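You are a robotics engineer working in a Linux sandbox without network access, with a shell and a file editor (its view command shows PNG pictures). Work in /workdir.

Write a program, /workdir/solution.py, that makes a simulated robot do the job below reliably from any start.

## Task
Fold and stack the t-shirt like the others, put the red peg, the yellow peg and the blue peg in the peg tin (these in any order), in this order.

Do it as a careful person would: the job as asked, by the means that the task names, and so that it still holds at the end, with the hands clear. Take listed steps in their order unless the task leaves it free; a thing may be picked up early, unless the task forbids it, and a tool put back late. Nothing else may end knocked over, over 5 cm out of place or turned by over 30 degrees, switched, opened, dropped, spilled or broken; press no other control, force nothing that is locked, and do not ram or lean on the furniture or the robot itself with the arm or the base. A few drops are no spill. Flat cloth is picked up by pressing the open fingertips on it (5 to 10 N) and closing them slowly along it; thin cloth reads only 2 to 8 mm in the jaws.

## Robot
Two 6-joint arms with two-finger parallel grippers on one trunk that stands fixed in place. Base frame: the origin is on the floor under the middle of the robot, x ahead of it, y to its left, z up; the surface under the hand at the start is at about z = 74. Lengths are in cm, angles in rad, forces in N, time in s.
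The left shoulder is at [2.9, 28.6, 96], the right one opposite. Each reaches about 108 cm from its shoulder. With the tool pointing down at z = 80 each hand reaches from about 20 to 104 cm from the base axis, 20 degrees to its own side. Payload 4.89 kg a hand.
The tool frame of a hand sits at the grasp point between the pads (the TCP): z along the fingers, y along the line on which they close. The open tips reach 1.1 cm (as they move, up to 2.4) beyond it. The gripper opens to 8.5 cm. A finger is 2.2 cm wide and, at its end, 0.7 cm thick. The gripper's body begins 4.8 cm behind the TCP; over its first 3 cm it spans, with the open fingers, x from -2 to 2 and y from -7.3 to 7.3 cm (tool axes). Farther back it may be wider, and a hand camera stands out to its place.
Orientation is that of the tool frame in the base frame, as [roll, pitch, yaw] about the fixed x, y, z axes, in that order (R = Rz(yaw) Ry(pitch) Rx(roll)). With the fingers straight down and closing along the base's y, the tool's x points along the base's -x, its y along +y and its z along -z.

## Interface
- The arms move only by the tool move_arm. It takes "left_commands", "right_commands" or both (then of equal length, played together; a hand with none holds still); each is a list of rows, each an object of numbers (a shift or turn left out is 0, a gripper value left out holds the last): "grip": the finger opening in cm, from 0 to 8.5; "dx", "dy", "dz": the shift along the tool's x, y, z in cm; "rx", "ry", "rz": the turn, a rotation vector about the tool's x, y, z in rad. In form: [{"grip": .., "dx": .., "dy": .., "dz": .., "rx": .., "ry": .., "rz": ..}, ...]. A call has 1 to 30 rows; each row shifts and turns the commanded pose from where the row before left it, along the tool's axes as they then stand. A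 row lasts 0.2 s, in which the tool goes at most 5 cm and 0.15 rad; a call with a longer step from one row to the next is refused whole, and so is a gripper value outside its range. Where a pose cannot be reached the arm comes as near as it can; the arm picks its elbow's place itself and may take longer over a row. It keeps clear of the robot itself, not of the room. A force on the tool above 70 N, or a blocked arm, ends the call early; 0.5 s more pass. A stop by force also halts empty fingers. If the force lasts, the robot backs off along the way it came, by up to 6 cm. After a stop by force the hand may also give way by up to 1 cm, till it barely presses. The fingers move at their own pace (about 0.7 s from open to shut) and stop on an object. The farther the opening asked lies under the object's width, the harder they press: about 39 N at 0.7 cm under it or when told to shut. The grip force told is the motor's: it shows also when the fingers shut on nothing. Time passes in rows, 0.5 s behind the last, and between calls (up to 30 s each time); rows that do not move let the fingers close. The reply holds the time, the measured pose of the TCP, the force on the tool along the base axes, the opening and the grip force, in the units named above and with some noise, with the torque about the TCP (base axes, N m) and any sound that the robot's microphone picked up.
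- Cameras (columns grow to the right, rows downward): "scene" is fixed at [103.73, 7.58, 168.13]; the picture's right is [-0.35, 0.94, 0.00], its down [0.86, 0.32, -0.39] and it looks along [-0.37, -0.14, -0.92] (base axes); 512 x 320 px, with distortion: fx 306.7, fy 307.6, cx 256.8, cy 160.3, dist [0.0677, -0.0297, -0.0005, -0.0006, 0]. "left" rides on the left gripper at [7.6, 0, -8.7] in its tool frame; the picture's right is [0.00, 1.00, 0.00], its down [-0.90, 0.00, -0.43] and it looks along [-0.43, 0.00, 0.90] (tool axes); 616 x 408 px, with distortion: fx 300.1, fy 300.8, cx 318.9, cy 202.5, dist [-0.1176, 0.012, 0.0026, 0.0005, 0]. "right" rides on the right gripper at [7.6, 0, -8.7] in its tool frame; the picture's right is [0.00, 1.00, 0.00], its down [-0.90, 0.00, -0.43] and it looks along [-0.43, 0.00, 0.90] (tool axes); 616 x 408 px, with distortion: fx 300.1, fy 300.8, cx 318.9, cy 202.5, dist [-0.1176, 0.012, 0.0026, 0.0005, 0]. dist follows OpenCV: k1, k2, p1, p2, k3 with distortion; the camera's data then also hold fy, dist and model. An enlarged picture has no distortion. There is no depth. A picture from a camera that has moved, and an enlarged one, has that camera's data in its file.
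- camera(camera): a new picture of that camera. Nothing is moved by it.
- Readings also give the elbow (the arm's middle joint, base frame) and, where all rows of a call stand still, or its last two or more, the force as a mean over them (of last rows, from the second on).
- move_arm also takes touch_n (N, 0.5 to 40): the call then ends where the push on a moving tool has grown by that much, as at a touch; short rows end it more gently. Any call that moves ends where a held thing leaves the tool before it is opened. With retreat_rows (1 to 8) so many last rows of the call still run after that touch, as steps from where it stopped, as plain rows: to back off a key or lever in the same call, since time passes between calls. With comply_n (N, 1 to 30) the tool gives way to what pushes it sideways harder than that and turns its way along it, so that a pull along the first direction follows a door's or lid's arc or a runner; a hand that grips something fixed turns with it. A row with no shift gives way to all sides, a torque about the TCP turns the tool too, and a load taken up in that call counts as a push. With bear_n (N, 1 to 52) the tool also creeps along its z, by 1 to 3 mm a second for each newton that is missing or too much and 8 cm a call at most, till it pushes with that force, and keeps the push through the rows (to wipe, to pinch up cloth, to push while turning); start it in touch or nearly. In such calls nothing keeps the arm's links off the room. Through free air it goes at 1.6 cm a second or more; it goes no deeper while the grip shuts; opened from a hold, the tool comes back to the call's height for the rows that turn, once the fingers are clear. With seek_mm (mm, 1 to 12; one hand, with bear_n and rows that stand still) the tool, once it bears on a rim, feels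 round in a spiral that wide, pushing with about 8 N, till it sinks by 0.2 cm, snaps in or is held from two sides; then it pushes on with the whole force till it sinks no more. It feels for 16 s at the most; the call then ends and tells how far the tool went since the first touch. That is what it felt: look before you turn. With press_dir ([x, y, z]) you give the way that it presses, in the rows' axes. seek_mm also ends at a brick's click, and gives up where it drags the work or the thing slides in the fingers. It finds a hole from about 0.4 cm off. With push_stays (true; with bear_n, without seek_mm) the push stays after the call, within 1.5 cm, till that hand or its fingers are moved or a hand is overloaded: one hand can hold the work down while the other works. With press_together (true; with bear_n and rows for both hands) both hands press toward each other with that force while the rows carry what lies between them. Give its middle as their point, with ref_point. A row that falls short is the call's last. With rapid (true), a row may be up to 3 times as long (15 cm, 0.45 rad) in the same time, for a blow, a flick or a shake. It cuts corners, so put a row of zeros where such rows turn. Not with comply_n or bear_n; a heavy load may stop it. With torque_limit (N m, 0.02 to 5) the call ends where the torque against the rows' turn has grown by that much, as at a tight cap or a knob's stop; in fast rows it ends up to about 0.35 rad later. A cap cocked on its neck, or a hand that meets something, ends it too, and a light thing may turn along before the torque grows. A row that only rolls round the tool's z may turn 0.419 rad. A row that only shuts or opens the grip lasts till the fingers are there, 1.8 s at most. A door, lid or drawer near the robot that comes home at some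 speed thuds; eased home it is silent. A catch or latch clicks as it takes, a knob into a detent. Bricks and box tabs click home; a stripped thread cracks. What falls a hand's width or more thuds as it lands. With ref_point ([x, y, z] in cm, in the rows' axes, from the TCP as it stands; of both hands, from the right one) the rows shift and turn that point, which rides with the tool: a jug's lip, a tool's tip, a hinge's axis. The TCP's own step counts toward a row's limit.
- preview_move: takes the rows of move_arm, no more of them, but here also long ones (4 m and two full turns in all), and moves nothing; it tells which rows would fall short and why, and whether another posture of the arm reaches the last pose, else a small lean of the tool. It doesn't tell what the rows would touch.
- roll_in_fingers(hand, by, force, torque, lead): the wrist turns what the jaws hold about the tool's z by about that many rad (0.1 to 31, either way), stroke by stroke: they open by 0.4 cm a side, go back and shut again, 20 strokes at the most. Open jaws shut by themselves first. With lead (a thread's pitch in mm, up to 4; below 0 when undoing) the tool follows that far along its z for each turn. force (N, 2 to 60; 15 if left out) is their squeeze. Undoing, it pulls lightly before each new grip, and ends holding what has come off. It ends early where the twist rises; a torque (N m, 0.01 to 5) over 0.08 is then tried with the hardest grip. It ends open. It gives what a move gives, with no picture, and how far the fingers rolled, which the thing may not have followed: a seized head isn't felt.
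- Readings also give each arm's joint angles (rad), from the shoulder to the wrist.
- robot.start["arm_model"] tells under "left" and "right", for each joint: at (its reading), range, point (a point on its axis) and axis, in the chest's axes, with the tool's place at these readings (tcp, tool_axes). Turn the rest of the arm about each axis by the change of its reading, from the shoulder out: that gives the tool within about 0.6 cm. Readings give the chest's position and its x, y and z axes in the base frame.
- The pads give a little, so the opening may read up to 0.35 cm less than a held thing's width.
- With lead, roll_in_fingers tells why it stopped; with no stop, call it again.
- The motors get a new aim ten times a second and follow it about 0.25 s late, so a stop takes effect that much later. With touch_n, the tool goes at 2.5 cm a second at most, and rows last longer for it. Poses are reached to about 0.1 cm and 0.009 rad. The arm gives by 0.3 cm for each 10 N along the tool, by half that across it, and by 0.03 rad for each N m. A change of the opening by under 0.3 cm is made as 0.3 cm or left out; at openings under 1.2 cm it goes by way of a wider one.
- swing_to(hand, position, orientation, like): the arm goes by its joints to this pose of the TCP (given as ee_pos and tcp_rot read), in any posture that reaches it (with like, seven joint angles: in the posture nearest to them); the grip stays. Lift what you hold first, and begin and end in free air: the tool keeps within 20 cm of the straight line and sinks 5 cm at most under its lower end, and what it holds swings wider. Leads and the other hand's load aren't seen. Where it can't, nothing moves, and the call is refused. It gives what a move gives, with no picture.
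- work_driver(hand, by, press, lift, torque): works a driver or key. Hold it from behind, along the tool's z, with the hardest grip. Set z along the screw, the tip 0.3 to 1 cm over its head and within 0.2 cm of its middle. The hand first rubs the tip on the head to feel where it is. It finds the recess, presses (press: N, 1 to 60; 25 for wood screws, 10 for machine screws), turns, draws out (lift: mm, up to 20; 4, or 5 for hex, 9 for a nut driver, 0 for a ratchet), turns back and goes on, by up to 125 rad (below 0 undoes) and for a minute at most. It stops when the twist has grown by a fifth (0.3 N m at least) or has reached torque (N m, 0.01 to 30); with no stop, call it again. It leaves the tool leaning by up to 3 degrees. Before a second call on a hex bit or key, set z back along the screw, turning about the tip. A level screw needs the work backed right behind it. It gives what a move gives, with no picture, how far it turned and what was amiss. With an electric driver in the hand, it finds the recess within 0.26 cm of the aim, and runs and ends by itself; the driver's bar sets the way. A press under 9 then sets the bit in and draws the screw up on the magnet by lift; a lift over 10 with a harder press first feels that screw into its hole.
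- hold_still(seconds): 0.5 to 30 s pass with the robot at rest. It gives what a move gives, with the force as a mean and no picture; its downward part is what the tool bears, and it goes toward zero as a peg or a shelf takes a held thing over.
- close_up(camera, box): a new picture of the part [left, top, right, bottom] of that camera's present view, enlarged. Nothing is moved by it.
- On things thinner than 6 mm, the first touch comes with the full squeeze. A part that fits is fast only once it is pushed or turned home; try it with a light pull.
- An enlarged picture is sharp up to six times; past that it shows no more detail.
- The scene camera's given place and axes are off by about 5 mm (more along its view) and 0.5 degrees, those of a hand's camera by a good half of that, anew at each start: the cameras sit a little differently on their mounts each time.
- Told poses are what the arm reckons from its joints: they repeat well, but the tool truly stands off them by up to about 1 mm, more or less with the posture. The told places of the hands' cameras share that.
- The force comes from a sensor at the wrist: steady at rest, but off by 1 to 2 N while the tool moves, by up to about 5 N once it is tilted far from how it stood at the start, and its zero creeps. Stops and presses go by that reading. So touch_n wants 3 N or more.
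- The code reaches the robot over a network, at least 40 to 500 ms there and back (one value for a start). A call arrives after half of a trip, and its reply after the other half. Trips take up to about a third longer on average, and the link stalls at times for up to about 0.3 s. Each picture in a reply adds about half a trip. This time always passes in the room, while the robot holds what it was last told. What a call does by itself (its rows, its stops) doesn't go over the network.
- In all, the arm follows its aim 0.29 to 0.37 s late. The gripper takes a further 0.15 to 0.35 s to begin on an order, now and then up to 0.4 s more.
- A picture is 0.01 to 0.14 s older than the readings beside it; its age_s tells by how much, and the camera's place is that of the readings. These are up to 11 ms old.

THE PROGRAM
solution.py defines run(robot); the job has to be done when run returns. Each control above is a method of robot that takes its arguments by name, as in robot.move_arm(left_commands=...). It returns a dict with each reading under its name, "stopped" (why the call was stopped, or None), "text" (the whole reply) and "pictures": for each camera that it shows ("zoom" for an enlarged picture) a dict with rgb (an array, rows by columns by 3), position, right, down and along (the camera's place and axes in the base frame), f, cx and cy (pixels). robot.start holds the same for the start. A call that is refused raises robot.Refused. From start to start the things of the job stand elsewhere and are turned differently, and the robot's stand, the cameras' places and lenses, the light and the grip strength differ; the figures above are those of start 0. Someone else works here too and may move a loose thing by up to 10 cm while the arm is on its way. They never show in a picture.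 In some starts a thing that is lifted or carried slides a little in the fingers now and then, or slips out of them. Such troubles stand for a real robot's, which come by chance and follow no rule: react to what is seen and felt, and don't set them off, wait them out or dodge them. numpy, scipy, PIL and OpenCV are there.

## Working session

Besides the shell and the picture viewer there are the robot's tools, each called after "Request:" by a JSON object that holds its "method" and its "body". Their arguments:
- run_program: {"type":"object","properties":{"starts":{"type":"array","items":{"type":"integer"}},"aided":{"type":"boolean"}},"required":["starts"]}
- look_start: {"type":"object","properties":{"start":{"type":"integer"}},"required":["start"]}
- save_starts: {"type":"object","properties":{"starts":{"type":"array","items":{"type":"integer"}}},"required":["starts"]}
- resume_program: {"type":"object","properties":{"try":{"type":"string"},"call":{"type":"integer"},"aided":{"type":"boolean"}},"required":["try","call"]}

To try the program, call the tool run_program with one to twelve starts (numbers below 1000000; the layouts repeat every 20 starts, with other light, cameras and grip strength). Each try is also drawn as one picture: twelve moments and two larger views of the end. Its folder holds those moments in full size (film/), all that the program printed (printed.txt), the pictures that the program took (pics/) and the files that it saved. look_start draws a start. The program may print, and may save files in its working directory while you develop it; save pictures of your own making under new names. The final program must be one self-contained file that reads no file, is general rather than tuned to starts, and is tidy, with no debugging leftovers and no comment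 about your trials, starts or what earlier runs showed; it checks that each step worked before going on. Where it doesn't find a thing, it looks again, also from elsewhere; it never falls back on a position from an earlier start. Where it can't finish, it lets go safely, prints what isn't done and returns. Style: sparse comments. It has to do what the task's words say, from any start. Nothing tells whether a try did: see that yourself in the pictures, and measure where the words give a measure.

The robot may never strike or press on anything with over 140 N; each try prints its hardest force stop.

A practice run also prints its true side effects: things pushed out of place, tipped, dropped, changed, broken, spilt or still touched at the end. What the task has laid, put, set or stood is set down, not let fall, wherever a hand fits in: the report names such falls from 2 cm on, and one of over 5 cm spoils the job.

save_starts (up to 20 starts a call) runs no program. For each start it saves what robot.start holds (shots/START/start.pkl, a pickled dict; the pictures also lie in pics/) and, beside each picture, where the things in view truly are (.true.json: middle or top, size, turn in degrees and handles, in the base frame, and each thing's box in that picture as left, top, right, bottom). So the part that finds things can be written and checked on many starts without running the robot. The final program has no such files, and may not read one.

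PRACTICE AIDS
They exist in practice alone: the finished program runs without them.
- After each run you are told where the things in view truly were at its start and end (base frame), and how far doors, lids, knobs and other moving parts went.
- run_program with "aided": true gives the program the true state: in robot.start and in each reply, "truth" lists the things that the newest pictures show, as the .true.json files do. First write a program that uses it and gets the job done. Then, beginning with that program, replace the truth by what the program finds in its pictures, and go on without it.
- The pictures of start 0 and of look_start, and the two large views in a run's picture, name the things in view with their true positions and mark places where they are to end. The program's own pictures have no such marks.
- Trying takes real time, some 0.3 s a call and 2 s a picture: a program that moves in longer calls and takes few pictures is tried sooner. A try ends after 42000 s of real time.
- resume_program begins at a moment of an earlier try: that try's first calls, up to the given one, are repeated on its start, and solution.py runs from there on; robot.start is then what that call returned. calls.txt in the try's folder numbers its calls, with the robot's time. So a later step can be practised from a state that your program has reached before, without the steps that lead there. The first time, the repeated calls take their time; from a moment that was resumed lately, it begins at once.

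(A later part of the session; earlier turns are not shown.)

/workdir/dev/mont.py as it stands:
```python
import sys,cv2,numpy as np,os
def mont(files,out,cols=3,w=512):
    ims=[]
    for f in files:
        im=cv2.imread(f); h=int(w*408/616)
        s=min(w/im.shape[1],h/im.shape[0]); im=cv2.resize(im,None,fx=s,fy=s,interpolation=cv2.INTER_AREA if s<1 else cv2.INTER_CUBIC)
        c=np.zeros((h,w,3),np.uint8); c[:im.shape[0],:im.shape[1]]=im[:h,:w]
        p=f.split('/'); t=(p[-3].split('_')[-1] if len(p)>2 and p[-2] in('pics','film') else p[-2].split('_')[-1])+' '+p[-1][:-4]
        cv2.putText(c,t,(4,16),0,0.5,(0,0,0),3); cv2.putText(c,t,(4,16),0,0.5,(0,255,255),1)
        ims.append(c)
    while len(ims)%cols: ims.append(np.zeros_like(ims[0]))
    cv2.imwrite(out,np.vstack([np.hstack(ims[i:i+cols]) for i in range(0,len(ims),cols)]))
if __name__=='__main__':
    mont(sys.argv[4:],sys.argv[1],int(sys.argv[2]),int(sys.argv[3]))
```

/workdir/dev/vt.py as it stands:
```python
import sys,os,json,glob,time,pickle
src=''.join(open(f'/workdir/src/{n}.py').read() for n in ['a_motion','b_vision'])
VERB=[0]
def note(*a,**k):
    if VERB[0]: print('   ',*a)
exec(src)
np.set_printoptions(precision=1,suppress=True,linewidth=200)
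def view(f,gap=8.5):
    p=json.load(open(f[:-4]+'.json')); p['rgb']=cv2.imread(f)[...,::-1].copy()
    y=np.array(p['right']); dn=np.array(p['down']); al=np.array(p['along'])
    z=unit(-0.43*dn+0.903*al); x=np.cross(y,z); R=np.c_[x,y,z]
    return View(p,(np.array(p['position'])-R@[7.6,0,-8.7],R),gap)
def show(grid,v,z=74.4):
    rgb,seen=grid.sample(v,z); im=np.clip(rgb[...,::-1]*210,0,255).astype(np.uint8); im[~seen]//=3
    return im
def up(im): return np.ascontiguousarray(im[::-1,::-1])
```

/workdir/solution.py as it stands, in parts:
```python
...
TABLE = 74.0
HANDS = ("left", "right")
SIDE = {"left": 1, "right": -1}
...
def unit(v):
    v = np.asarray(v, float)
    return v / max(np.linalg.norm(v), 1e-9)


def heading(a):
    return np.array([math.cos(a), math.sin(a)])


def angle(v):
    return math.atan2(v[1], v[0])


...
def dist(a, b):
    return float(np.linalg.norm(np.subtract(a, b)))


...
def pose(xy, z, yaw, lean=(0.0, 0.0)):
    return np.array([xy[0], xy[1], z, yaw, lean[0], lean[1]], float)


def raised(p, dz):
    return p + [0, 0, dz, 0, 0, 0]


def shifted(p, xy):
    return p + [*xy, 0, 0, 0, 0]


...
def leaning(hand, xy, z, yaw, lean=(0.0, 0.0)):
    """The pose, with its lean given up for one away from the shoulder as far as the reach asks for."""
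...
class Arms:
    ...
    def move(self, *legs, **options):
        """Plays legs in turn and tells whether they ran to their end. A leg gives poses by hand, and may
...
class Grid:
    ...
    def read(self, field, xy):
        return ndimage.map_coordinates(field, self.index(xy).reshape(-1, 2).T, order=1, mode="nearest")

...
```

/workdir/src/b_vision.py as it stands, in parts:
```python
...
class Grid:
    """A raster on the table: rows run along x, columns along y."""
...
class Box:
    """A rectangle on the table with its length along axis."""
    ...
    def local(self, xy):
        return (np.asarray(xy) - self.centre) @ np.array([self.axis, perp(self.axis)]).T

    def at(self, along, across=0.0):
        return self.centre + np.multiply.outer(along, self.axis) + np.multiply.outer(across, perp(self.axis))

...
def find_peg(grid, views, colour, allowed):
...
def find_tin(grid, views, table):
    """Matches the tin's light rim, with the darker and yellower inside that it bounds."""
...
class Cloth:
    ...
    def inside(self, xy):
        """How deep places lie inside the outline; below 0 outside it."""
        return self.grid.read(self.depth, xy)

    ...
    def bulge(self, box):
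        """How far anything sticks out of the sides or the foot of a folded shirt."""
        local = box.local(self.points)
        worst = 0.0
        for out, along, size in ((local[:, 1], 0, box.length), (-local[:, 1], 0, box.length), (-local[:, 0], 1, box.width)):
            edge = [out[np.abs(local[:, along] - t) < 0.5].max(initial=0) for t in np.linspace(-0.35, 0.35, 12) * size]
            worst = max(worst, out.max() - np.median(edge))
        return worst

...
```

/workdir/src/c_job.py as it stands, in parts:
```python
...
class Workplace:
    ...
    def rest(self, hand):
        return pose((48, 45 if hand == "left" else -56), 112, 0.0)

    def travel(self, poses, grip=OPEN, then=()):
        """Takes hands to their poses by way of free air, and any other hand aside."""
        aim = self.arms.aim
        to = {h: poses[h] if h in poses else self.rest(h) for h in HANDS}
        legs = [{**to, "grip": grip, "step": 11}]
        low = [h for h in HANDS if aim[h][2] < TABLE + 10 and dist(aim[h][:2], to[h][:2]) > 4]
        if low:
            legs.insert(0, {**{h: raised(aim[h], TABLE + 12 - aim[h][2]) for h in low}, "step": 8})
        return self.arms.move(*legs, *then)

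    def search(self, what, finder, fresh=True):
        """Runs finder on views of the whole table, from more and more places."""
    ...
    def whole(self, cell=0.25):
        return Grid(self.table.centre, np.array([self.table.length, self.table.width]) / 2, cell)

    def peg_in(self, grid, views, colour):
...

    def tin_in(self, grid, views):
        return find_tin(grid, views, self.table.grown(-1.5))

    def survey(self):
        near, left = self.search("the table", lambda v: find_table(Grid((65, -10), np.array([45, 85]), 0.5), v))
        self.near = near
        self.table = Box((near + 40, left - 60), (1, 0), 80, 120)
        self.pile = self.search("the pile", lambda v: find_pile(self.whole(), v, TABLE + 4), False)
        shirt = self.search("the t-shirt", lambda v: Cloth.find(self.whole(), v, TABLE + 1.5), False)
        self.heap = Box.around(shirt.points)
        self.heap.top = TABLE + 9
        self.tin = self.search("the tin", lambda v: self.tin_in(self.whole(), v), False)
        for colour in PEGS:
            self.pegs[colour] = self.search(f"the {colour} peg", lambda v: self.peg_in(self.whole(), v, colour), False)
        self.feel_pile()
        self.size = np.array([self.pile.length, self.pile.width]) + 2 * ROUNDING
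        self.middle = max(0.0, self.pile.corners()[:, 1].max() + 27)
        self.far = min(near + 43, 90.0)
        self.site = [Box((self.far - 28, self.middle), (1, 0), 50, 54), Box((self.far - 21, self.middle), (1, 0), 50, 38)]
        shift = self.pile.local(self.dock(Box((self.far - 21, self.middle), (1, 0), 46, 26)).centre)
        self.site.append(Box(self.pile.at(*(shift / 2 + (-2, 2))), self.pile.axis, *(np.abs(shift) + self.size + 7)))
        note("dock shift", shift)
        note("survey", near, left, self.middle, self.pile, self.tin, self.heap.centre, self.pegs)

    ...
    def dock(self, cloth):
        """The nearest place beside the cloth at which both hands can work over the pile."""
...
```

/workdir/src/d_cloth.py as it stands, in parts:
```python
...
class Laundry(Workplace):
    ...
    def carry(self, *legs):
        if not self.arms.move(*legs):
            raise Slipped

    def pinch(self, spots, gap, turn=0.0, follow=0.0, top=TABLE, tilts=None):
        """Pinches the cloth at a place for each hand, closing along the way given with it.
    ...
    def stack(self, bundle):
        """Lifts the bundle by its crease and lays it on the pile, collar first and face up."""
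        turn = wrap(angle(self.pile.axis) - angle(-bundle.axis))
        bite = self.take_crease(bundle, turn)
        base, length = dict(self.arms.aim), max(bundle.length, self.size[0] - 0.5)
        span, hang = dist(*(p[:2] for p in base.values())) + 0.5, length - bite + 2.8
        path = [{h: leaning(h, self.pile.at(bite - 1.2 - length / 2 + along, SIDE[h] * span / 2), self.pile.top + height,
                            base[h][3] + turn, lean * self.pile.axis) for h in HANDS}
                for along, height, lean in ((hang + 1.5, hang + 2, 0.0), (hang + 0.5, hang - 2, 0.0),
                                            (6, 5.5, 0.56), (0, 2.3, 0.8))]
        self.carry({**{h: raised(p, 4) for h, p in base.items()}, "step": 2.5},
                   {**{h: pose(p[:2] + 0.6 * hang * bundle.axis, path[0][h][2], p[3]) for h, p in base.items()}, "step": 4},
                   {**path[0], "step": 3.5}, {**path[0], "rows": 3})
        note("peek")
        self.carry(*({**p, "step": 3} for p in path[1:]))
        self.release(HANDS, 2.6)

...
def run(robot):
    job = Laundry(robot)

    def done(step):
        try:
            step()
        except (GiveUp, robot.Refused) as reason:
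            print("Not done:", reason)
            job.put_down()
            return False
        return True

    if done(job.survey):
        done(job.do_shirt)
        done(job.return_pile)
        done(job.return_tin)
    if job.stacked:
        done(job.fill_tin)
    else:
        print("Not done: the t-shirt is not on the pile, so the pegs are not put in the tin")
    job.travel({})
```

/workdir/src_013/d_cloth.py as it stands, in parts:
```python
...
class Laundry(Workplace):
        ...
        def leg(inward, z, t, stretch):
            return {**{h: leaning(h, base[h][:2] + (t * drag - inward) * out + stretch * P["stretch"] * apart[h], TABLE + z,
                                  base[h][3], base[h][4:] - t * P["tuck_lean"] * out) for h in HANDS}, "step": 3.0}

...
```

```bash
cd /workdir; python3 - <<'E'
import ast,re,collections
s=open('solution.py').read(); t=ast.parse(s)
names=collections.Counter(n.id for n in ast.walk(t) if isinstance(n,ast.Name) and isinstance(n.ctx,ast.Load))
attrs=collections.Counter(n.attr for n in ast.walk(t) if isinstance(n,ast.Attribute) and isinstance(n.ctx,ast.Load))
for n in ast.walk(t):
    if isinstance(n,(ast.FunctionDef,ast.ClassDef)) and not names[n.name] and not attrs[n.name] and not n.name.startswith('__'): print('unused def',n.name)
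    if isinstance(n,ast.Attribute) and isinstance(n.ctx,ast.Store) and not attrs[n.attr]: print('unused attr',n.attr)
    if isinstance(n,ast.FunctionDef):
        st={m.id for m in ast.walk(n) if isinstance(m,ast.Name) and isinstance(m.ctx,ast.Store)}|{a.arg for a in n.args.args}
        ld={m.id for m in ast.walk(n) if isinstance(m,ast.Name) and isinstance(m.ctx,ast.Load)}
        if st-ld-{'_','self'}: print(n.name,'unused',st-ld-{'_','self'})
for n in t.body:
    if isinstance(n,ast.Assign):
        for m in ast.walk(n):
            if isinstance(m,ast.Name) and isinstance(m.ctx,ast.Store) and not names[m.id]: print('unused const',m.id)
for i,l in enumerate(s.splitlines(),1):
    if len(l)>120: print(i,l)
E
```

```text
493         for out, along, size in ((local[:, 1], 0, box.length), (-local[:, 1], 0, box.length), (-local[:, 0], 1, box.width)):
635         self.site = [Box((self.far - 28, self.middle), (1, 0), 50, 54), Box((self.far - 21, self.middle), (1, 0), 50, 38)]
670                 poses = {h: leaning(h, dock.at(14.5, 7.5 * SIDE[h]), pile.top + 25, angle(pile.axis) - SIDE[h] * math.pi / 2)
696             self.arms.move({"right": p, "rows": 4}, {"right": shifted(p, shift + 0.5 * unit(shift)), "step": 1.8}, bear_n=9)
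815                 poses = [pose(box.at(*spot), TABLE + 2.2, y, lean * heading(y)) for box, y in ((tin, yaw), (goal, yaw + turn))]
870             others = [p for c, p in self.pegs.items() if c != colour] + [self.tin] + [self.tin_home] * bool(self.tin_home)
896                 self.pegs[colour] = self.search(f"the {colour} peg", lambda v: self.peg_in(self.whole(), v, colour), i == 0)
1067             self.arms.move({h: leaning(h, spots[h], max(aim[h][2], TABLE + 25), aim[h][3]) if h in held else self.rest(h)
1128             self.pinch({h: (xy + (inset + gap / 2) * way, way) for h, (xy, _) in edges.items()}, gap, follow=1.0, tilts=tilts)
1142             self.arms.move(min(back, legs[-1], key=lambda leg: sum(dist(leg[h][:2], self.arms.aim[h][:2]) for h in edges)))
1198             spots = {h: (bundle.at(bite - gap / 2 - bundle.length / 2, -SIDE[h] * span / 2), bundle.axis) for h in HANDS}
1216         path = [{h: leaning(h, self.pile.at(bite - 1.2 - length / 2 + along, SIDE[h] * span / 2), self.pile.top + height,
1221                    {**{h: pose(p[:2] + 0.6 * hang * bundle.axis, path[0][h][2], p[3]) for h, p in base.items()}, "step": 4},
1247             i = np.argmax(np.minimum(np.minimum(cloth.inside(cloth.points), 3 + attempt), np.maximum(over, beside) - 1.5)
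```

```bash
cd /workdir; python3 - <<'E'
def sub(f,a,b):
    s=open(f).read(); assert s.count(a)==1,(f,a,s.count(a)); open(f,'w').write(s.replace(a,b))
B,C,D='src/b_vision.py','src/c_job.py','src/d_cloth.py'
sub(B,'''        local = box.local(self.points)
        worst = 0.0
        for out, along, size in ((local[:, 1], 0, box.length), (-local[:, 1], 0, box.length), (-local[:, 0], 1, box.width)):
            edge = [out[np.abs(local[:, along] - t) < 0.5].max(initial=0) for t in np.linspace(-0.35, 0.35, 12) * size]
''','''        u, v = box.local(self.points).T
        worst = 0.0
        for out, along, size in ((v, u, box.length), (-v, u, box.length), (-u, v, box.width)):
            edge = [out[np.abs(along - t) < 0.5].max(initial=0) for t in np.linspace(-0.35, 0.35, 12) * size]
''')
sub(C,'''        self.site = [Box((self.far - 28, self.middle), (1, 0), 50, 54), Box((self.far - 21, self.middle), (1, 0), 50, 38)]
''','''        self.site = [Box((self.far - back, self.middle), (1, 0), 50, width) for back, width in ((28, 54), (21, 38))]
''')
sub(C,'''                poses = {h: leaning(h, dock.at(14.5, 7.5 * SIDE[h]), pile.top + 25, angle(pile.axis) - SIDE[h] * math.pi / 2)
                         for h in HANDS}
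''','''                poses = {h: leaning(h, dock.at(14.5, 7.5 * SIDE[h]), pile.top + 25,
                                    angle(pile.axis) - SIDE[h] * math.pi / 2) for h in HANDS}
''')
sub(C,'''            self.arms.move({"right": p, "rows": 4}, {"right": shifted(p, shift + 0.5 * unit(shift)), "step": 1.8}, bear_n=9)
''','''            end = shifted(p, shift + 0.5 * unit(shift))
            self.arms.move({"right": p, "rows": 4}, {"right": end, "step": 1.8}, bear_n=9)
''')
sub(C,'''                poses = [pose(box.at(*spot), TABLE + 2.2, y, lean * heading(y)) for box, y in ((tin, yaw), (goal, yaw + turn))]
''','''                poses = [pose(box.at(*spot), TABLE + 2.2, y, lean * heading(y))
                         for box, y in ((tin, yaw), (goal, yaw + turn))]
''')
sub(C,'''            others = [p for c, p in self.pegs.items() if c != colour] + [self.tin] + [self.tin_home] * bool(self.tin_home)
''','''            others = [p for c, p in self.pegs.items() if c != colour] + [self.tin, self.tin_home or self.tin]
''')
sub(C,'''                self.pegs[colour] = self.search(f"the {colour} peg", lambda v: self.peg_in(self.whole(), v, colour), i == 0)
''','''                self.search_peg(colour, fresh=i == 0)
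''')
sub(C,'''            self.pegs[colour] = self.search(f"the {colour} peg", lambda v: self.peg_in(self.whole(), v, colour), False)
''','''            self.search_peg(colour, fresh=False)
''')
sub(C,'''    def tin_in(self, grid, views):''','''    def search_peg(self, colour, fresh):
        self.pegs[colour] = self.search(f"the {colour} peg", lambda v: self.peg_in(self.whole(), v, colour), fresh)

    def tin_in(self, grid, views):''')
sub(D,'''            self.arms.move({h: leaning(h, spots[h], max(aim[h][2], TABLE + 25), aim[h][3]) if h in held else self.rest(h)
                            for h in HANDS})
''','''            over = {h: leaning(h, spots[h], max(aim[h][2], TABLE + 25), aim[h][3]) for h in held}
            self.arms.move({h: over.get(h, self.rest(h)) for h in HANDS})
''')
sub(D,'''        try:
            self.pinch({h: (xy + (inset + gap / 2) * way, way) for h, (xy, _) in edges.items()}, gap, follow=1.0, tilts=tilts)
''','''        spots = {h: (xy + (inset + gap / 2) * way, way) for h, (xy, _) in edges.items()}
        try:
            self.pinch(spots, gap, follow=1.0, tilts=tilts)
''')
sub(D,'''            self.arms.move(min(back, legs[-1], key=lambda leg: sum(dist(leg[h][:2], self.arms.aim[h][:2]) for h in edges)))
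''','''            aim = self.arms.aim
            self.arms.move(min(back, legs[-1], key=lambda leg: sum(dist(leg[h][:2], aim[h][:2]) for h in edges)))
''')
sub(D,'''            spots = {h: (bundle.at(bite - gap / 2 - bundle.length / 2, -SIDE[h] * span / 2), bundle.axis) for h in HANDS}
''','''            along = bite - gap / 2 - bundle.length / 2
            spots = {h: (bundle.at(along, -SIDE[h] * span / 2), bundle.axis) for h in HANDS}
''')
sub(D,'''        path = [{h: leaning(h, self.pile.at(bite - 1.2 - length / 2 + along, SIDE[h] * span / 2), self.pile.top + height,
                            base[h][3] + turn, lean * self.pile.axis) for h in HANDS}
''','''        end = bite - 1.2 - length / 2
        path = [{h: leaning(h, self.pile.at(end + along, SIDE[h] * span / 2), self.pile.top + height,
                            base[h][3] + turn, lean * self.pile.axis) for h in HANDS}
''')
sub(D,'''        self.carry({**{h: raised(p, 4) for h, p in base.items()}, "step": 2.5},
                   {**{h: pose(p[:2] + 0.6 * hang * bundle.axis, path[0][h][2], p[3]) for h, p in base.items()}, "step": 4},
''','''        up = {h: pose(p[:2] + 0.6 * hang * bundle.axis, path[0][h][2], p[3]) for h, p in base.items()}
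        self.carry({**{h: raised(p, 4) for h, p in base.items()}, "step": 2.5}, {**up, "step": 4},
''')
sub(D,'''            i = np.argmax(np.minimum(np.minimum(cloth.inside(cloth.points), 3 + attempt), np.maximum(over, beside) - 1.5)
                          - 0.01 * cloth.points[:, 0])
''','''            deep = np.minimum(cloth.inside(cloth.points), 3 + attempt)
            i = np.argmax(np.minimum(deep, np.maximum(over, beside) - 1.5) - 0.01 * cloth.points[:, 0])
''')
sub(D,'"Not done: the t-shirt is not on the pile, so the pegs are not put in the tin"','"Not done: the t-shirt is not stacked, so the pegs are not put in the tin"')
E
python3 dev/final.py; python3 dev/mock.py 3 18 | grep -v missed; sed -n '/^def run/,$p' solution.py
```

```text
1309 lines, widest 120
call 154 stage 10 right err 0.0 dq 0.25 [ 55.48657178 -36.43938542  82.38421731] [-0.38  0.56  2.59  3.85  1.14 -2.04]
call 254 stage 10 right err 0.0 dq 0.25 [ 55.39910219 -36.37915166  82.38421731] [-0.38  0.56  2.6   3.85  1.14 -2.03]
start 3 t 588 cloth 256 stage 11 pile [-0.12075046 -0.00118055]
call 242 stage 11 right err 0.0 dq 0.65 [ 86.7956486  -48.26663099 110.42326454] [-0.24  0.86  0.42  1.29  1.57 -0.17]
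call 244 stage 11 right err 0.0 dq 0.65 [ 72.32290192 -41.6982831   87.59396059] [-0.18  0.49  1.75  2.43  1.62  0.23]
start 18 t 545 cloth 271 stage 11 pile [-0.07569681  0.10625423]
def run(robot):
    job = Laundry(robot)

    def done(step):
        try:
            step()
        except (GiveUp, robot.Refused) as reason:
            print("Not done:", reason)
            job.put_down()
            return False
        return True

    if done(job.survey):
        done(job.do_shirt)
        done(job.return_pile)
        done(job.return_tin)
    if job.stacked:
        done(job.fill_tin)
    else:
        print("Not done: the t-shirt is not stacked, so the pegs are not put in the tin")
    job.travel({})
```

Request:
{"method": "run_program", "body": {"starts": [203,209,213,216,218,217,219,211,200,212,205,207], "aided": false}}

```text
start 203: the program ran to its end; ended at 434 s after 221 calls; force stops 0; side effects: none; picture: runs/017_start203/film.png
truly, at the start (base frame, cm): green t-shirt middle [90.2, -12.9, 77.0], its own corners (two of the hem, then the upper outer ends) [[86.6, -13.0, 74.1], [85.5, -7.2, 74.2], [85.0, -11.3, 76.3], [93.5, -11.8, 74.1]], the middle of its top edge [91.3, -5.8, 74.3], 21% lying open; red peg middle [71.1, 34.0, 74.8], turned 71.0 degrees; tin top [82.3, 33.8, 74.4], turned -88.0 degrees; yellow peg middle [65.1, 13.7, 74.8], turned -141.0 degrees; blue peg middle [84.3, 10.2, 74.8], turned 168.0 degrees; peg tin middle [82.3, 33.8, 76.2], turned -88.0 degrees
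truly, at the end (base frame, cm): green t-shirt middle [94.6, -49.4, 79.8], its own corners (two of the hem, then the upper outer ends) [[100.9, -44.9, 78.5], [102.6, -54.3, 80.3], [101.9, -52.8, 80.6], [98.4, -43.9, 80.8]], the middle of its top edge [105.9, -47.6, 78.3], 26% lying open; red peg middle [81.7, 30.2, 75.2], turned -180.0 degrees; tin top [82.5, 33.8, 74.4], turned -90.0 degrees; yellow peg middle [82.5, 37.7, 75.2], turned 179.0 degrees; blue peg middle [82.5, 34.0, 75.2], turned -180.0 degrees

start 209: the program ran to its end; ended at 421 s after 216 calls; force stops 0; side effects: none; picture: runs/017_start209/film.png
truly, at the start (base frame, cm): green t-shirt middle [83.2, -22.7, 77.0], its own corners (two of the hem, then the upper outer ends) [[79.5, -22.2, 74.1], [79.3, -16.3, 74.2], [78.2, -20.3, 76.3], [86.5, -22.0, 74.1]], the middle of its top edge [85.3, -15.8, 74.3], 21% lying open; red peg middle [59.0, 21.0, 74.8], turned 47.0 degrees; tin top [95.8, 9.2, 74.4], turned -90.0 degrees; yellow peg middle [55.0, -15.4, 74.8], turned 140.0 degrees; blue peg middle [70.3, 1.5, 74.8], turned -87.0 degrees; folded blue t-shirt middle [77.0, -65.8, 77.1], turned -87.0 degrees; folded yellow t-shirt middle [78.2, -66.4, 75.0], turned -90.0 degrees
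truly, at the end (base frame, cm): green t-shirt middle [75.5, -65.6, 79.8], its own corners (two of the hem, then the upper outer ends) [[81.3, -59.7, 80.0], [82.1, -67.1, 80.1], [83.0, -72.4, 78.7], [79.7, -68.5, 80.0]], the middle of its top edge [86.8, -64.3, 78.3], 26% lying open; red peg middle [95.4, 6.3, 75.2], turned 0.0 degrees; tin top [95.8, 9.2, 74.4], turned -90.0 degrees; yellow peg middle [95.5, 12.6, 75.2], turned 179.0 degrees; blue peg middle [95.3, 9.4, 75.2], turned 0.0 degrees

start 213: the program ran to its end; ended at 436 s after 202 calls; force stops 0; side effects: none; picture: runs/017_start213/film.png
truly, at the start (base frame, cm): green t-shirt middle [81.9, -17.5, 77.0], its own corners (two of the hem, then the upper outer ends) [[78.2, -17.8, 74.1], [76.8, -12.1, 74.2], [76.5, -16.2, 76.3], [85.0, -16.2, 74.1]], the middle of its top edge [82.5, -10.3, 74.3], 21% lying open; red peg middle [74.8, 37.5, 74.8], turned -175.0 degrees; tin top [88.1, 22.0, 74.4], turned -82.0 degrees; yellow peg middle [55.0, 19.7, 74.8], turned 160.0 degrees; blue peg middle [68.0, 19.4, 74.8], turned 95.0 degrees; folded blue t-shirt middle [74.5, -48.5, 77.1], turned -100.0 degrees; folded yellow t-shirt middle [75.3, -49.9, 75.0], turned -103.0 degrees
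truly, at the end (base frame, cm): green t-shirt middle [73.4, -48.2, 79.7], its own corners (two of the hem, then the upper outer ends) [[81.2, -45.1, 80.5], [80.2, -52.9, 79.9], [80.0, -52.4, 80.5], [75.5, -52.1, 79.8]], the middle of its top edge [83.7, -48.8, 78.3], 26% lying open; red peg middle [88.6, 19.3, 75.2], turned -170.0 degrees; tin top [87.9, 22.2, 74.4], turned -80.0 degrees; yellow peg middle [87.5, 25.6, 75.2], turned -170.0 degrees; blue peg middle [87.9, 22.3, 75.2], turned -173.0 degrees

start 216: the program ran to its end; ended at 437 s after 224 calls; force stops 0; side effects: none; picture: runs/017_start216/film.png
truly, at the start (base frame, cm): green t-shirt middle [72.0, -5.2, 77.0], its own corners (two of the hem, then the upper outer ends) [[69.3, -2.7, 74.1], [72.5, 2.2, 74.2], [69.3, -0.4, 76.3], [75.1, -6.6, 74.1]], the middle of its top edge [77.7, -0.8, 74.3], 21% lying open; red peg middle [61.1, 9.3, 74.8], turned 86.0 degrees; tin top [77.2, 42.6, 74.4], turned 50.0 degrees; yellow peg middle [85.6, 18.8, 74.8], turned 148.0 degrees; blue peg middle [53.4, 11.6, 74.8], turned 146.0 degrees; folded blue t-shirt middle [73.9, -29.8, 77.1], turned -86.0 degrees; folded yellow t-shirt middle [75.2, -30.3, 75.0], turned -89.0 degrees; peg tin middle [77.2, 42.6, 76.2], turned 50.0 degrees
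truly, at the end (base frame, cm): green t-shirt middle [72.4, -29.1, 79.7], its own corners (two of the hem, then the upper outer ends) [[78.5, -26.6, 79.3], [78.7, -35.0, 79.7], [77.4, -29.6, 79.2], [77.9, -25.1, 80.7]], the middle of its top edge [84.0, -31.5, 78.3], 28% lying open; red peg middle [75.4, 40.7, 75.2], turned 141.0 degrees; tin top [77.4, 42.7, 74.4], turned 50.0 degrees; yellow peg middle [79.3, 45.6, 75.2], turned 140.0 degrees; blue peg middle [77.3, 43.3, 75.2], turned 146.0 degrees

start 218: the program ran to its end; ended at 426 s after 202 calls; force stops 0; side effects: none; picture: runs/017_start218/film.png
truly, at the start (base frame, cm): green t-shirt middle [80.7, -23.1, 77.0], its own corners (two of the hem, then the upper outer ends) [[77.6, -21.2, 74.1], [79.7, -15.8, 74.2], [77.1, -19.0, 76.3], [84.1, -23.8, 74.1]], the middle of its top edge [85.4, -17.6, 74.3], 20% lying open; red peg middle [65.5, 0.6, 74.8], turned -10.0 degrees; tin top [97.0, 9.5, 74.4], turned -120.0 degrees; yellow peg middle [70.0, 10.8, 74.8], turned 180.0 degrees; blue peg middle [80.1, 33.0, 74.8], turned 167.0 degrees
truly, at the end (base frame, cm): green t-shirt middle [92.2, -50.7, 79.6], its own corners (two of the hem, then the upper outer ends) [[100.8, -51.7, 78.7], [96.0, -57.2, 79.9], [98.2, -47.5, 80.5], [95.4, -54.0, 79.6]], the middle of its top edge [102.5, -55.3, 78.3], 28% lying open; red peg middle [94.9, 6.4, 75.2], turned -29.0 degrees; tin top [96.8, 9.3, 74.4], turned -120.0 degrees; yellow peg middle [97.9, 12.0, 75.2], turned 149.0 degrees; blue peg middle [96.4, 9.2, 75.2], turned 150.0 degrees

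start 217: the program ran to its end; ended at 372 s after 201 calls; force stops 0; side effects: none; picture: runs/017_start217/film.png
truly, at the start (base frame, cm): green t-shirt middle [80.2, -29.1, 77.0], its own corners (two of the hem, then the upper outer ends) [[76.6, -28.5, 74.1], [76.6, -22.6, 74.2], [75.3, -26.6, 76.3], [83.6, -28.6, 74.1]], the middle of its top edge [82.5, -22.3, 74.3], 21% lying open; red peg middle [72.7, 17.3, 74.8], turned -33.0 degrees; tin top [89.6, 14.0, 74.4], turned -52.0 degrees; yellow peg middle [65.4, -1.9, 74.8], turned 120.0 degrees; blue peg middle [50.6, 17.2, 74.8], turned -6.0 degrees; folded blue t-shirt middle [70.1, -58.3, 77.1], turned -87.0 degrees; folded yellow t-shirt middle [71.4, -58.9, 75.0], turned -89.0 degrees
truly, at the end (base frame, cm): green t-shirt middle [68.5, -58.0, 79.8], its own corners (two of the hem, then the upper outer ends) [[76.3, -55.5, 79.6], [75.5, -63.7, 79.6], [74.0, -59.1, 81.0], [73.6, -62.2, 80.8]], the middle of its top edge [79.1, -60.1, 78.3], 25% lying open; red peg middle [91.5, 11.4, 75.2], turned 41.0 degrees; tin top [89.6, 14.0, 74.4], turned -50.0 degrees; yellow peg middle [87.5, 16.5, 75.2], turned -141.0 degrees; blue peg middle [89.5, 14.0, 75.2], turned 35.0 degrees; folded blue t-shirt middle [69.9, -57.3, 77.1], turned -88.0 degrees

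start 219: the program ran to its end; ended at 480 s after 206 calls; force stops 0; side effects: none; picture: runs/017_start219/film.png
truly, at the start (base frame, cm): green t-shirt middle [84.1, -26.4, 77.0], its own corners (two of the hem, then the upper outer ends) [[80.8, -24.9, 74.1], [82.5, -19.2, 74.2], [80.1, -22.7, 76.3], [87.5, -26.8, 74.1]], the middle of its top edge [88.3, -20.5, 74.2], 21% lying open; red peg middle [92.1, 0.4, 74.8], turned 173.0 degrees; tin top [93.4, 18.8, 74.4], turned -99.0 degrees; yellow peg middle [57.3, 5.0, 74.8], turned -132.0 degrees; blue peg middle [64.5, 17.5, 74.8], turned -125.0 degrees; folded blue t-shirt middle [84.3, -44.2, 77.1], turned -83.0 degrees; folded yellow t-shirt middle [85.6, -44.4, 75.0], turned -85.0 degrees
truly, at the end (base frame, cm): green t-shirt middle [82.6, -44.2, 79.6], its own corners (two of the hem, then the upper outer ends) [[89.1, -39.4, 79.1], [89.4, -49.8, 80.2], [89.3, -45.5, 79.4], [89.4, -46.0, 78.9]], the middle of its top edge [94.2, -44.6, 78.3], 28% lying open; red peg middle [93.0, 15.6, 75.2], turned 171.0 degrees; tin top [93.6, 18.8, 74.4], turned -100.0 degrees; yellow peg middle [93.9, 21.9, 75.2], turned 170.0 degrees; blue peg middle [93.4, 18.8, 75.2], turned 171.0 degrees

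start 211: the program ran to its end; ended at 401 s after 212 calls; force stops 0; side effects: none; picture: runs/017_start211/film.png
truly, at the start (base frame, cm): green t-shirt middle [72.2, -31.1, 77.0], its own corners (two of the hem, then the upper outer ends) [[68.9, -29.4, 74.1], [70.7, -23.8, 74.2], [68.3, -27.3, 76.3], [75.6, -31.5, 74.1]], the middle of its top edge [76.4, -25.2, 74.3], 21% lying open; red peg middle [87.7, -11.1, 74.8], turned -36.0 degrees; tin top [87.8, 14.9, 74.4], turned -119.0 degrees; yellow peg middle [64.4, 5.5, 74.8], turned 170.0 degrees; blue peg middle [73.3, 10.8, 74.8], turned -177.0 degrees; folded blue t-shirt middle [66.3, -54.4, 77.1], turned -84.0 degrees; folded yellow t-shirt middle [67.6, -54.7, 75.0], turned -86.0 degrees
truly, at the end (base frame, cm): green t-shirt middle [65.7, -53.6, 79.6], its own corners (two of the hem, then the upper outer ends) [[72.1, -49.9, 79.8], [68.9, -57.3, 80.6], [71.2, -53.4, 80.6], [71.0, -53.6, 78.4]], the middle of its top edge [77.8, -53.3, 78.9], 27% lying open; red peg middle [86.6, 12.1, 75.2], turned -31.0 degrees; tin top [88.0, 15.0, 74.4], turned -120.0 degrees; yellow peg middle [89.4, 17.8, 75.2], turned 150.0 degrees; blue peg middle [88.0, 15.0, 75.2], turned 146.0 degrees; folded blue t-shirt middle [66.3, -53.7, 77.1], turned -84.0 degrees; folded yellow t-shirt middle [67.8, -53.6, 75.0], turned -86.0 degrees

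start 200: the program ran to its end; ended at 445 s after 196 calls; force stops 0; side effects: blue peg was let fall 5 cm into its place; picture: runs/017_start200/film.png
truly, at the start (base frame, cm): green t-shirt middle [72.2, -33.0, 77.0], its own corners (two of the hem, then the upper outer ends) [[68.6, -32.3, 74.1], [68.8, -26.4, 74.2], [67.4, -30.3, 76.3], [75.6, -32.5, 74.1]], the middle of its top edge [74.8, -26.2, 74.3], 21% lying open; red peg middle [75.1, -6.9, 74.8], turned 78.0 degrees; tin top [94.8, -2.8, 74.4], turned -119.0 degrees; yellow peg middle [73.4, 22.4, 74.8], turned 138.0 degrees; blue peg middle [76.9, 2.7, 74.8], turned -19.0 degrees; folded blue t-shirt middle [70.9, -59.2, 77.1], turned -85.0 degrees; folded yellow t-shirt middle [72.2, -59.6, 75.0], turned -88.0 degrees
truly, at the end (base frame, cm): green t-shirt middle [69.9, -59.5, 79.7], its own corners (two of the hem, then the upper outer ends) [[75.2, -55.6, 81.1], [78.0, -62.1, 80.2], [75.1, -65.4, 80.6], [74.7, -57.4, 79.8]], the middle of its top edge [80.1, -59.3, 78.3], 26% lying open; red peg middle [93.1, -6.2, 75.2], turned -23.0 degrees; tin top [94.9, -2.5, 74.4], turned -119.0 degrees; yellow peg middle [93.4, -0.6, 75.4], turned -131.0 degrees; blue peg middle [96.8, -2.3, 75.4], turned 20.0 degrees; folded blue t-shirt middle [71.1, -59.9, 77.1], turned -86.0 degrees

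start 212: the program ran to its end; ended at 414 s after 214 calls; force stops 0; side effects: none; picture: runs/017_start212/film.png
truly, at the start (base frame, cm): green t-shirt middle [80.6, -27.8, 77.0], its own corners (two of the hem, then the upper outer ends) [[77.4, -26.1, 74.1], [79.3, -20.5, 74.2], [76.8, -23.9, 76.3], [84.0, -28.4, 74.1]], the middle of its top edge [85.0, -22.1, 74.3], 21% lying open; red peg middle [85.0, 21.4, 74.8], turned 172.0 degrees; tin top [87.9, -2.3, 74.4], turned -108.0 degrees; yellow peg middle [82.9, 14.3, 74.8], turned 156.0 degrees; blue peg middle [69.7, 14.9, 74.8], turned -115.0 degrees; peg tin middle [87.9, -2.3, 76.2], turned -108.0 degrees; folded blue t-shirt middle [81.5, -62.3, 77.1], turned -90.0 degrees
truly, at the end (base frame, cm): green t-shirt middle [79.7, -62.2, 79.8], its own corners (two of the hem, then the upper outer ends) [[86.3, -59.0, 79.9], [86.2, -68.5, 79.9], [86.2, -66.2, 80.4], [83.7, -64.1, 80.2]], the middle of its top edge [90.4, -62.9, 78.5], 27% lying open; red peg middle [85.3, -6.6, 75.2], turned 160.0 degrees; tin top [87.6, -3.5, 74.4], turned -109.0 degrees; yellow peg middle [88.6, -0.9, 75.2], turned 158.0 degrees; blue peg middle [87.0, -3.8, 75.2], turned 155.0 degrees

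start 205: the program ran to its end; ended at 504 s after 224 calls; force stops 0; side effects: none; picture: runs/017_start205/film.png
truly, at the start (base frame, cm): green t-shirt middle [87.6, -17.6, 77.0], its own corners (two of the hem, then the upper outer ends) [[84.0, -16.8, 74.1], [84.3, -10.9, 74.2], [82.9, -14.8, 76.3], [91.0, -17.3, 74.1]], the middle of its top edge [90.3, -10.9, 74.3], 21% lying open; red peg middle [66.1, 23.8, 74.8], turned 55.0 degrees; tin top [83.6, 17.5, 74.4], turned -108.0 degrees; yellow peg middle [64.6, 3.9, 74.8], turned 43.0 degrees; blue peg middle [80.5, 0.1, 74.8], turned -133.0 degrees; peg tin middle [83.6, 17.5, 76.2], turned -108.0 degrees
truly, at the end (base frame, cm): green t-shirt middle [84.3, -47.8, 79.6], its own corners (two of the hem, then the upper outer ends) [[90.3, -40.2, 80.0], [94.0, -46.8, 78.9], [92.0, -49.4, 79.6], [87.1, -48.1, 79.0]], the middle of its top edge [93.1, -42.6, 78.7], 26% lying open; red peg middle [82.5, 13.5, 75.2], turned -19.0 degrees; tin top [83.6, 16.9, 74.4], turned -110.0 degrees; yellow peg middle [84.7, 19.5, 75.2], turned -20.0 degrees; blue peg middle [83.3, 16.6, 75.2], turned 156.0 degrees

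start 207: the program ran to its end; ended at 397 s after 203 calls; force stops 0; side effects: none; picture: runs/017_start207/film.png
truly, at the start (base frame, cm): green t-shirt middle [73.2, -7.1, 77.0], its own corners (two of the hem, then the upper outer ends) [[70.4, -4.8, 74.1], [73.4, 0.3, 74.2], [70.3, -2.5, 76.3], [76.4, -8.3, 74.1]], the middle of its top edge [78.7, -2.3, 74.3], 21% lying open; red peg middle [73.7, 41.6, 74.8], turned 94.0 degrees; tin top [86.2, 26.3, 74.4], turned -82.0 degrees; yellow peg middle [49.2, 20.4, 74.8], turned 17.0 degrees; blue peg middle [77.2, 14.6, 74.8], turned 24.0 degrees; folded blue t-shirt middle [87.4, -35.6, 77.1], turned -60.0 degrees; folded yellow t-shirt middle [88.6, -36.1, 75.0], turned -63.0 degrees
truly, at the end (base frame, cm): green t-shirt middle [86.5, -36.2, 79.8], its own corners (two of the hem, then the upper outer ends) [[90.9, -29.5, 79.3], [93.5, -38.7, 80.4], [93.4, -35.0, 80.0], [90.2, -34.3, 79.1]], the middle of its top edge [96.5, -31.2, 78.3], 28% lying open; red peg middle [87.5, 22.0, 75.2], turned -170.0 degrees; tin top [86.4, 26.0, 74.4], turned -80.0 degrees; yellow peg middle [85.9, 29.5, 75.2], turned 12.0 degrees; blue peg middle [86.5, 25.7, 75.2], turned 10.0 degrees
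```

```bash
cd /workdir; for d in runs/017_*; do echo "$d: $(cat $d/printed.txt | tr '\n' '|' | cut -c1-200)"; done; ls runs/017_start200 runs/017_start200/film; tail -50 runs/017_start200/calls.txt | cut -c1-220; ls runs/017_start200/pics | tail -30
```

```text
runs/017_start200: 
runs/017_start203: 
runs/017_start205: 
runs/017_start207: 
runs/017_start209: 
runs/017_start211: 
runs/017_start212: 
runs/017_start213: 
runs/017_start216: 
runs/017_start217: 
runs/017_start218: 
runs/017_start219: 
runs/017_start200:
calls.txt
film
film.png
pics
printed.txt
solution.py

runs/017_start200/film:
00_0s.png
01_37s.png
02_54s.png
03_77s.png
04_101s.png
05_125s.png
06_163s.png
07_194s.png
08_245s.png
09_306s.png
10_364s.png
11_445s.png
147 351.3 s move_arm
148 352.9 s move_arm
149 355.1 s move_arm
150 357.0 s move_arm
151 359.4 s move_arm
152 361.9 s move_arm
153 362.4 s camera
154 364.1 s camera
155 366.1 s move_arm
156 366.6 s camera
157 368.3 s move_arm
158 368.7 s camera
159 370.9 s move_arm
160 372.5 s move_arm
161 374.8 s move_arm
162 376.6 s move_arm
163 380.2 s move_arm
164 381.6 s move_arm
165 384.9 s move_arm
166 387.5 s move_arm
167 389.5 s move_arm
168 390.0 s camera
169 391.7 s camera
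170 394.0 s move_arm
171 394.5 s camera
172 396.9 s move_arm
173 398.5 s move_arm
174 400.7 s move_arm
175 402.6 s move_arm
176 406.0 s move_arm
177 407.2 s move_arm
178 409.2 s move_arm
179 411.8 s move_arm
180 414.3 s move_arm
181 414.8 s camera
182 416.4 s camera
183 418.6 s move_arm
184 419.1 s camera
185 421.4 s move_arm
186 423.0 s move_arm
187 425.2 s move_arm
188 427.1 s move_arm
189 431.1 s move_arm
190 432.3 s move_arm
191 434.2 s move_arm
192 436.7 s move_arm
193 438.8 s move_arm
194 439.3 s camera
195 440.8 s camera
196 444.4 s move_arm
178_right.json
178_right.png
179_right.json
179_right.png
181_right.json
181_right.png
188_right.json
188_right.png
189_right.json
189_right.png
192_right.json
192_right.png
194_right.json
194_right.png
205_right.json
205_right.png
206_right.json
206_right.png
208_right.json
208_right.png
219_right.json
219_right.png
220_right.json
220_right.png
222_right.json
222_right.png
233_right.json
233_right.png
234_right.json
234_right.png
```

View /workdir/runs/017_start200/film.png

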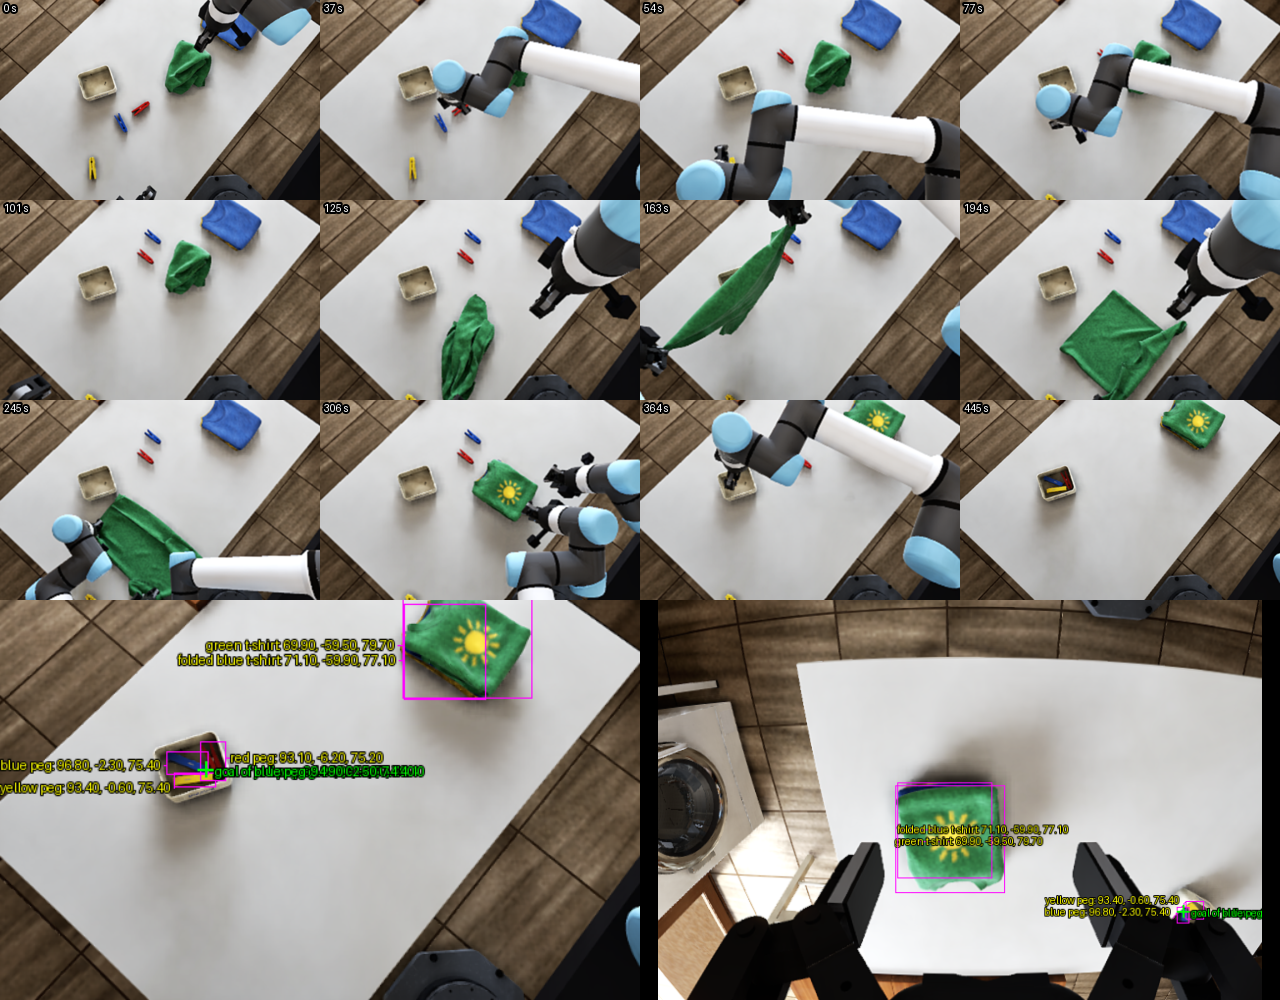

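```bash
cd /workdir; P=runs/017_start200/pics; python3 dev/mont.py v/a.png 3 616 $P/192_right.png $P/194_right.png $P/206_right.png $P/208_right.png $P/220_right.png $P/222_right.png $P/234_right.png; python3 - <<'E'
import sys; sys.path.insert(0,'/workdir/dev')
exec(open('/workdir/dev/vt.py').read())
P='/workdir/runs/017_start200/pics/'
table=Box((78,-26),(1,0),77,117)
for n in (191,192,205,206,219,220,233,234):
    try: v=view(P+'%d_right.png'%n)
    except Exception as e: print(n,'none'); continue
    t=find_tin(Grid((95,-2.5),19,0.2),[v],table); print(n,v.at,t.centre,math.degrees(angle(t.axis)))
for n,c in ((194,'red'),(208,'yellow'),(222,'blue')):
    v=view(P+'%d_right.png'%n); g=Grid(v.tool[0][:2]+20*v.tool[1][:2,2],19,0.2); p=find_peg(g,[v],c,lambda xy:dist(xy,(95,-2.5))>8); print(n,c,v.at,p.centre,math.degrees(angle(p.axis)),p.length)
E
```

```text
191 none
192 [ 80.7 -25.8 109.3] [85.6  1.9] 59.99999999999999
205 [ 80.1  -9.5 106.1] [93.4 -2.9] 150.0
206 [ 80.1  -9.5 106.1] [93.4 -2.9] 150.0
219 [ 80.3  -8.9 106.9] [94.6 -2.7] 59.99999999999999
220 [ 80.3  -8.9 106.9] [94.6 -2.7] 59.99999999999999
233 [ 80.   -9.4 106.2] [94.8 -2.5] 59.99999999999999
234 [ 80.   -9.4 106.2] [94.8 -2.5] 59.99999999999999
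194 red [ 73.9 -28.8 109.1] [ 81.2 -27.6] -178.82470523552652 7.627116971660299
208 yellow [ 56.2  20.7 107.7] [64.  30.9] -179.86834670491342 7.803196302782176
222 blue [ 82.2 -34.3 108.8] [ 91.9 -33. ] -179.34450236248935 8.015492936549803
```

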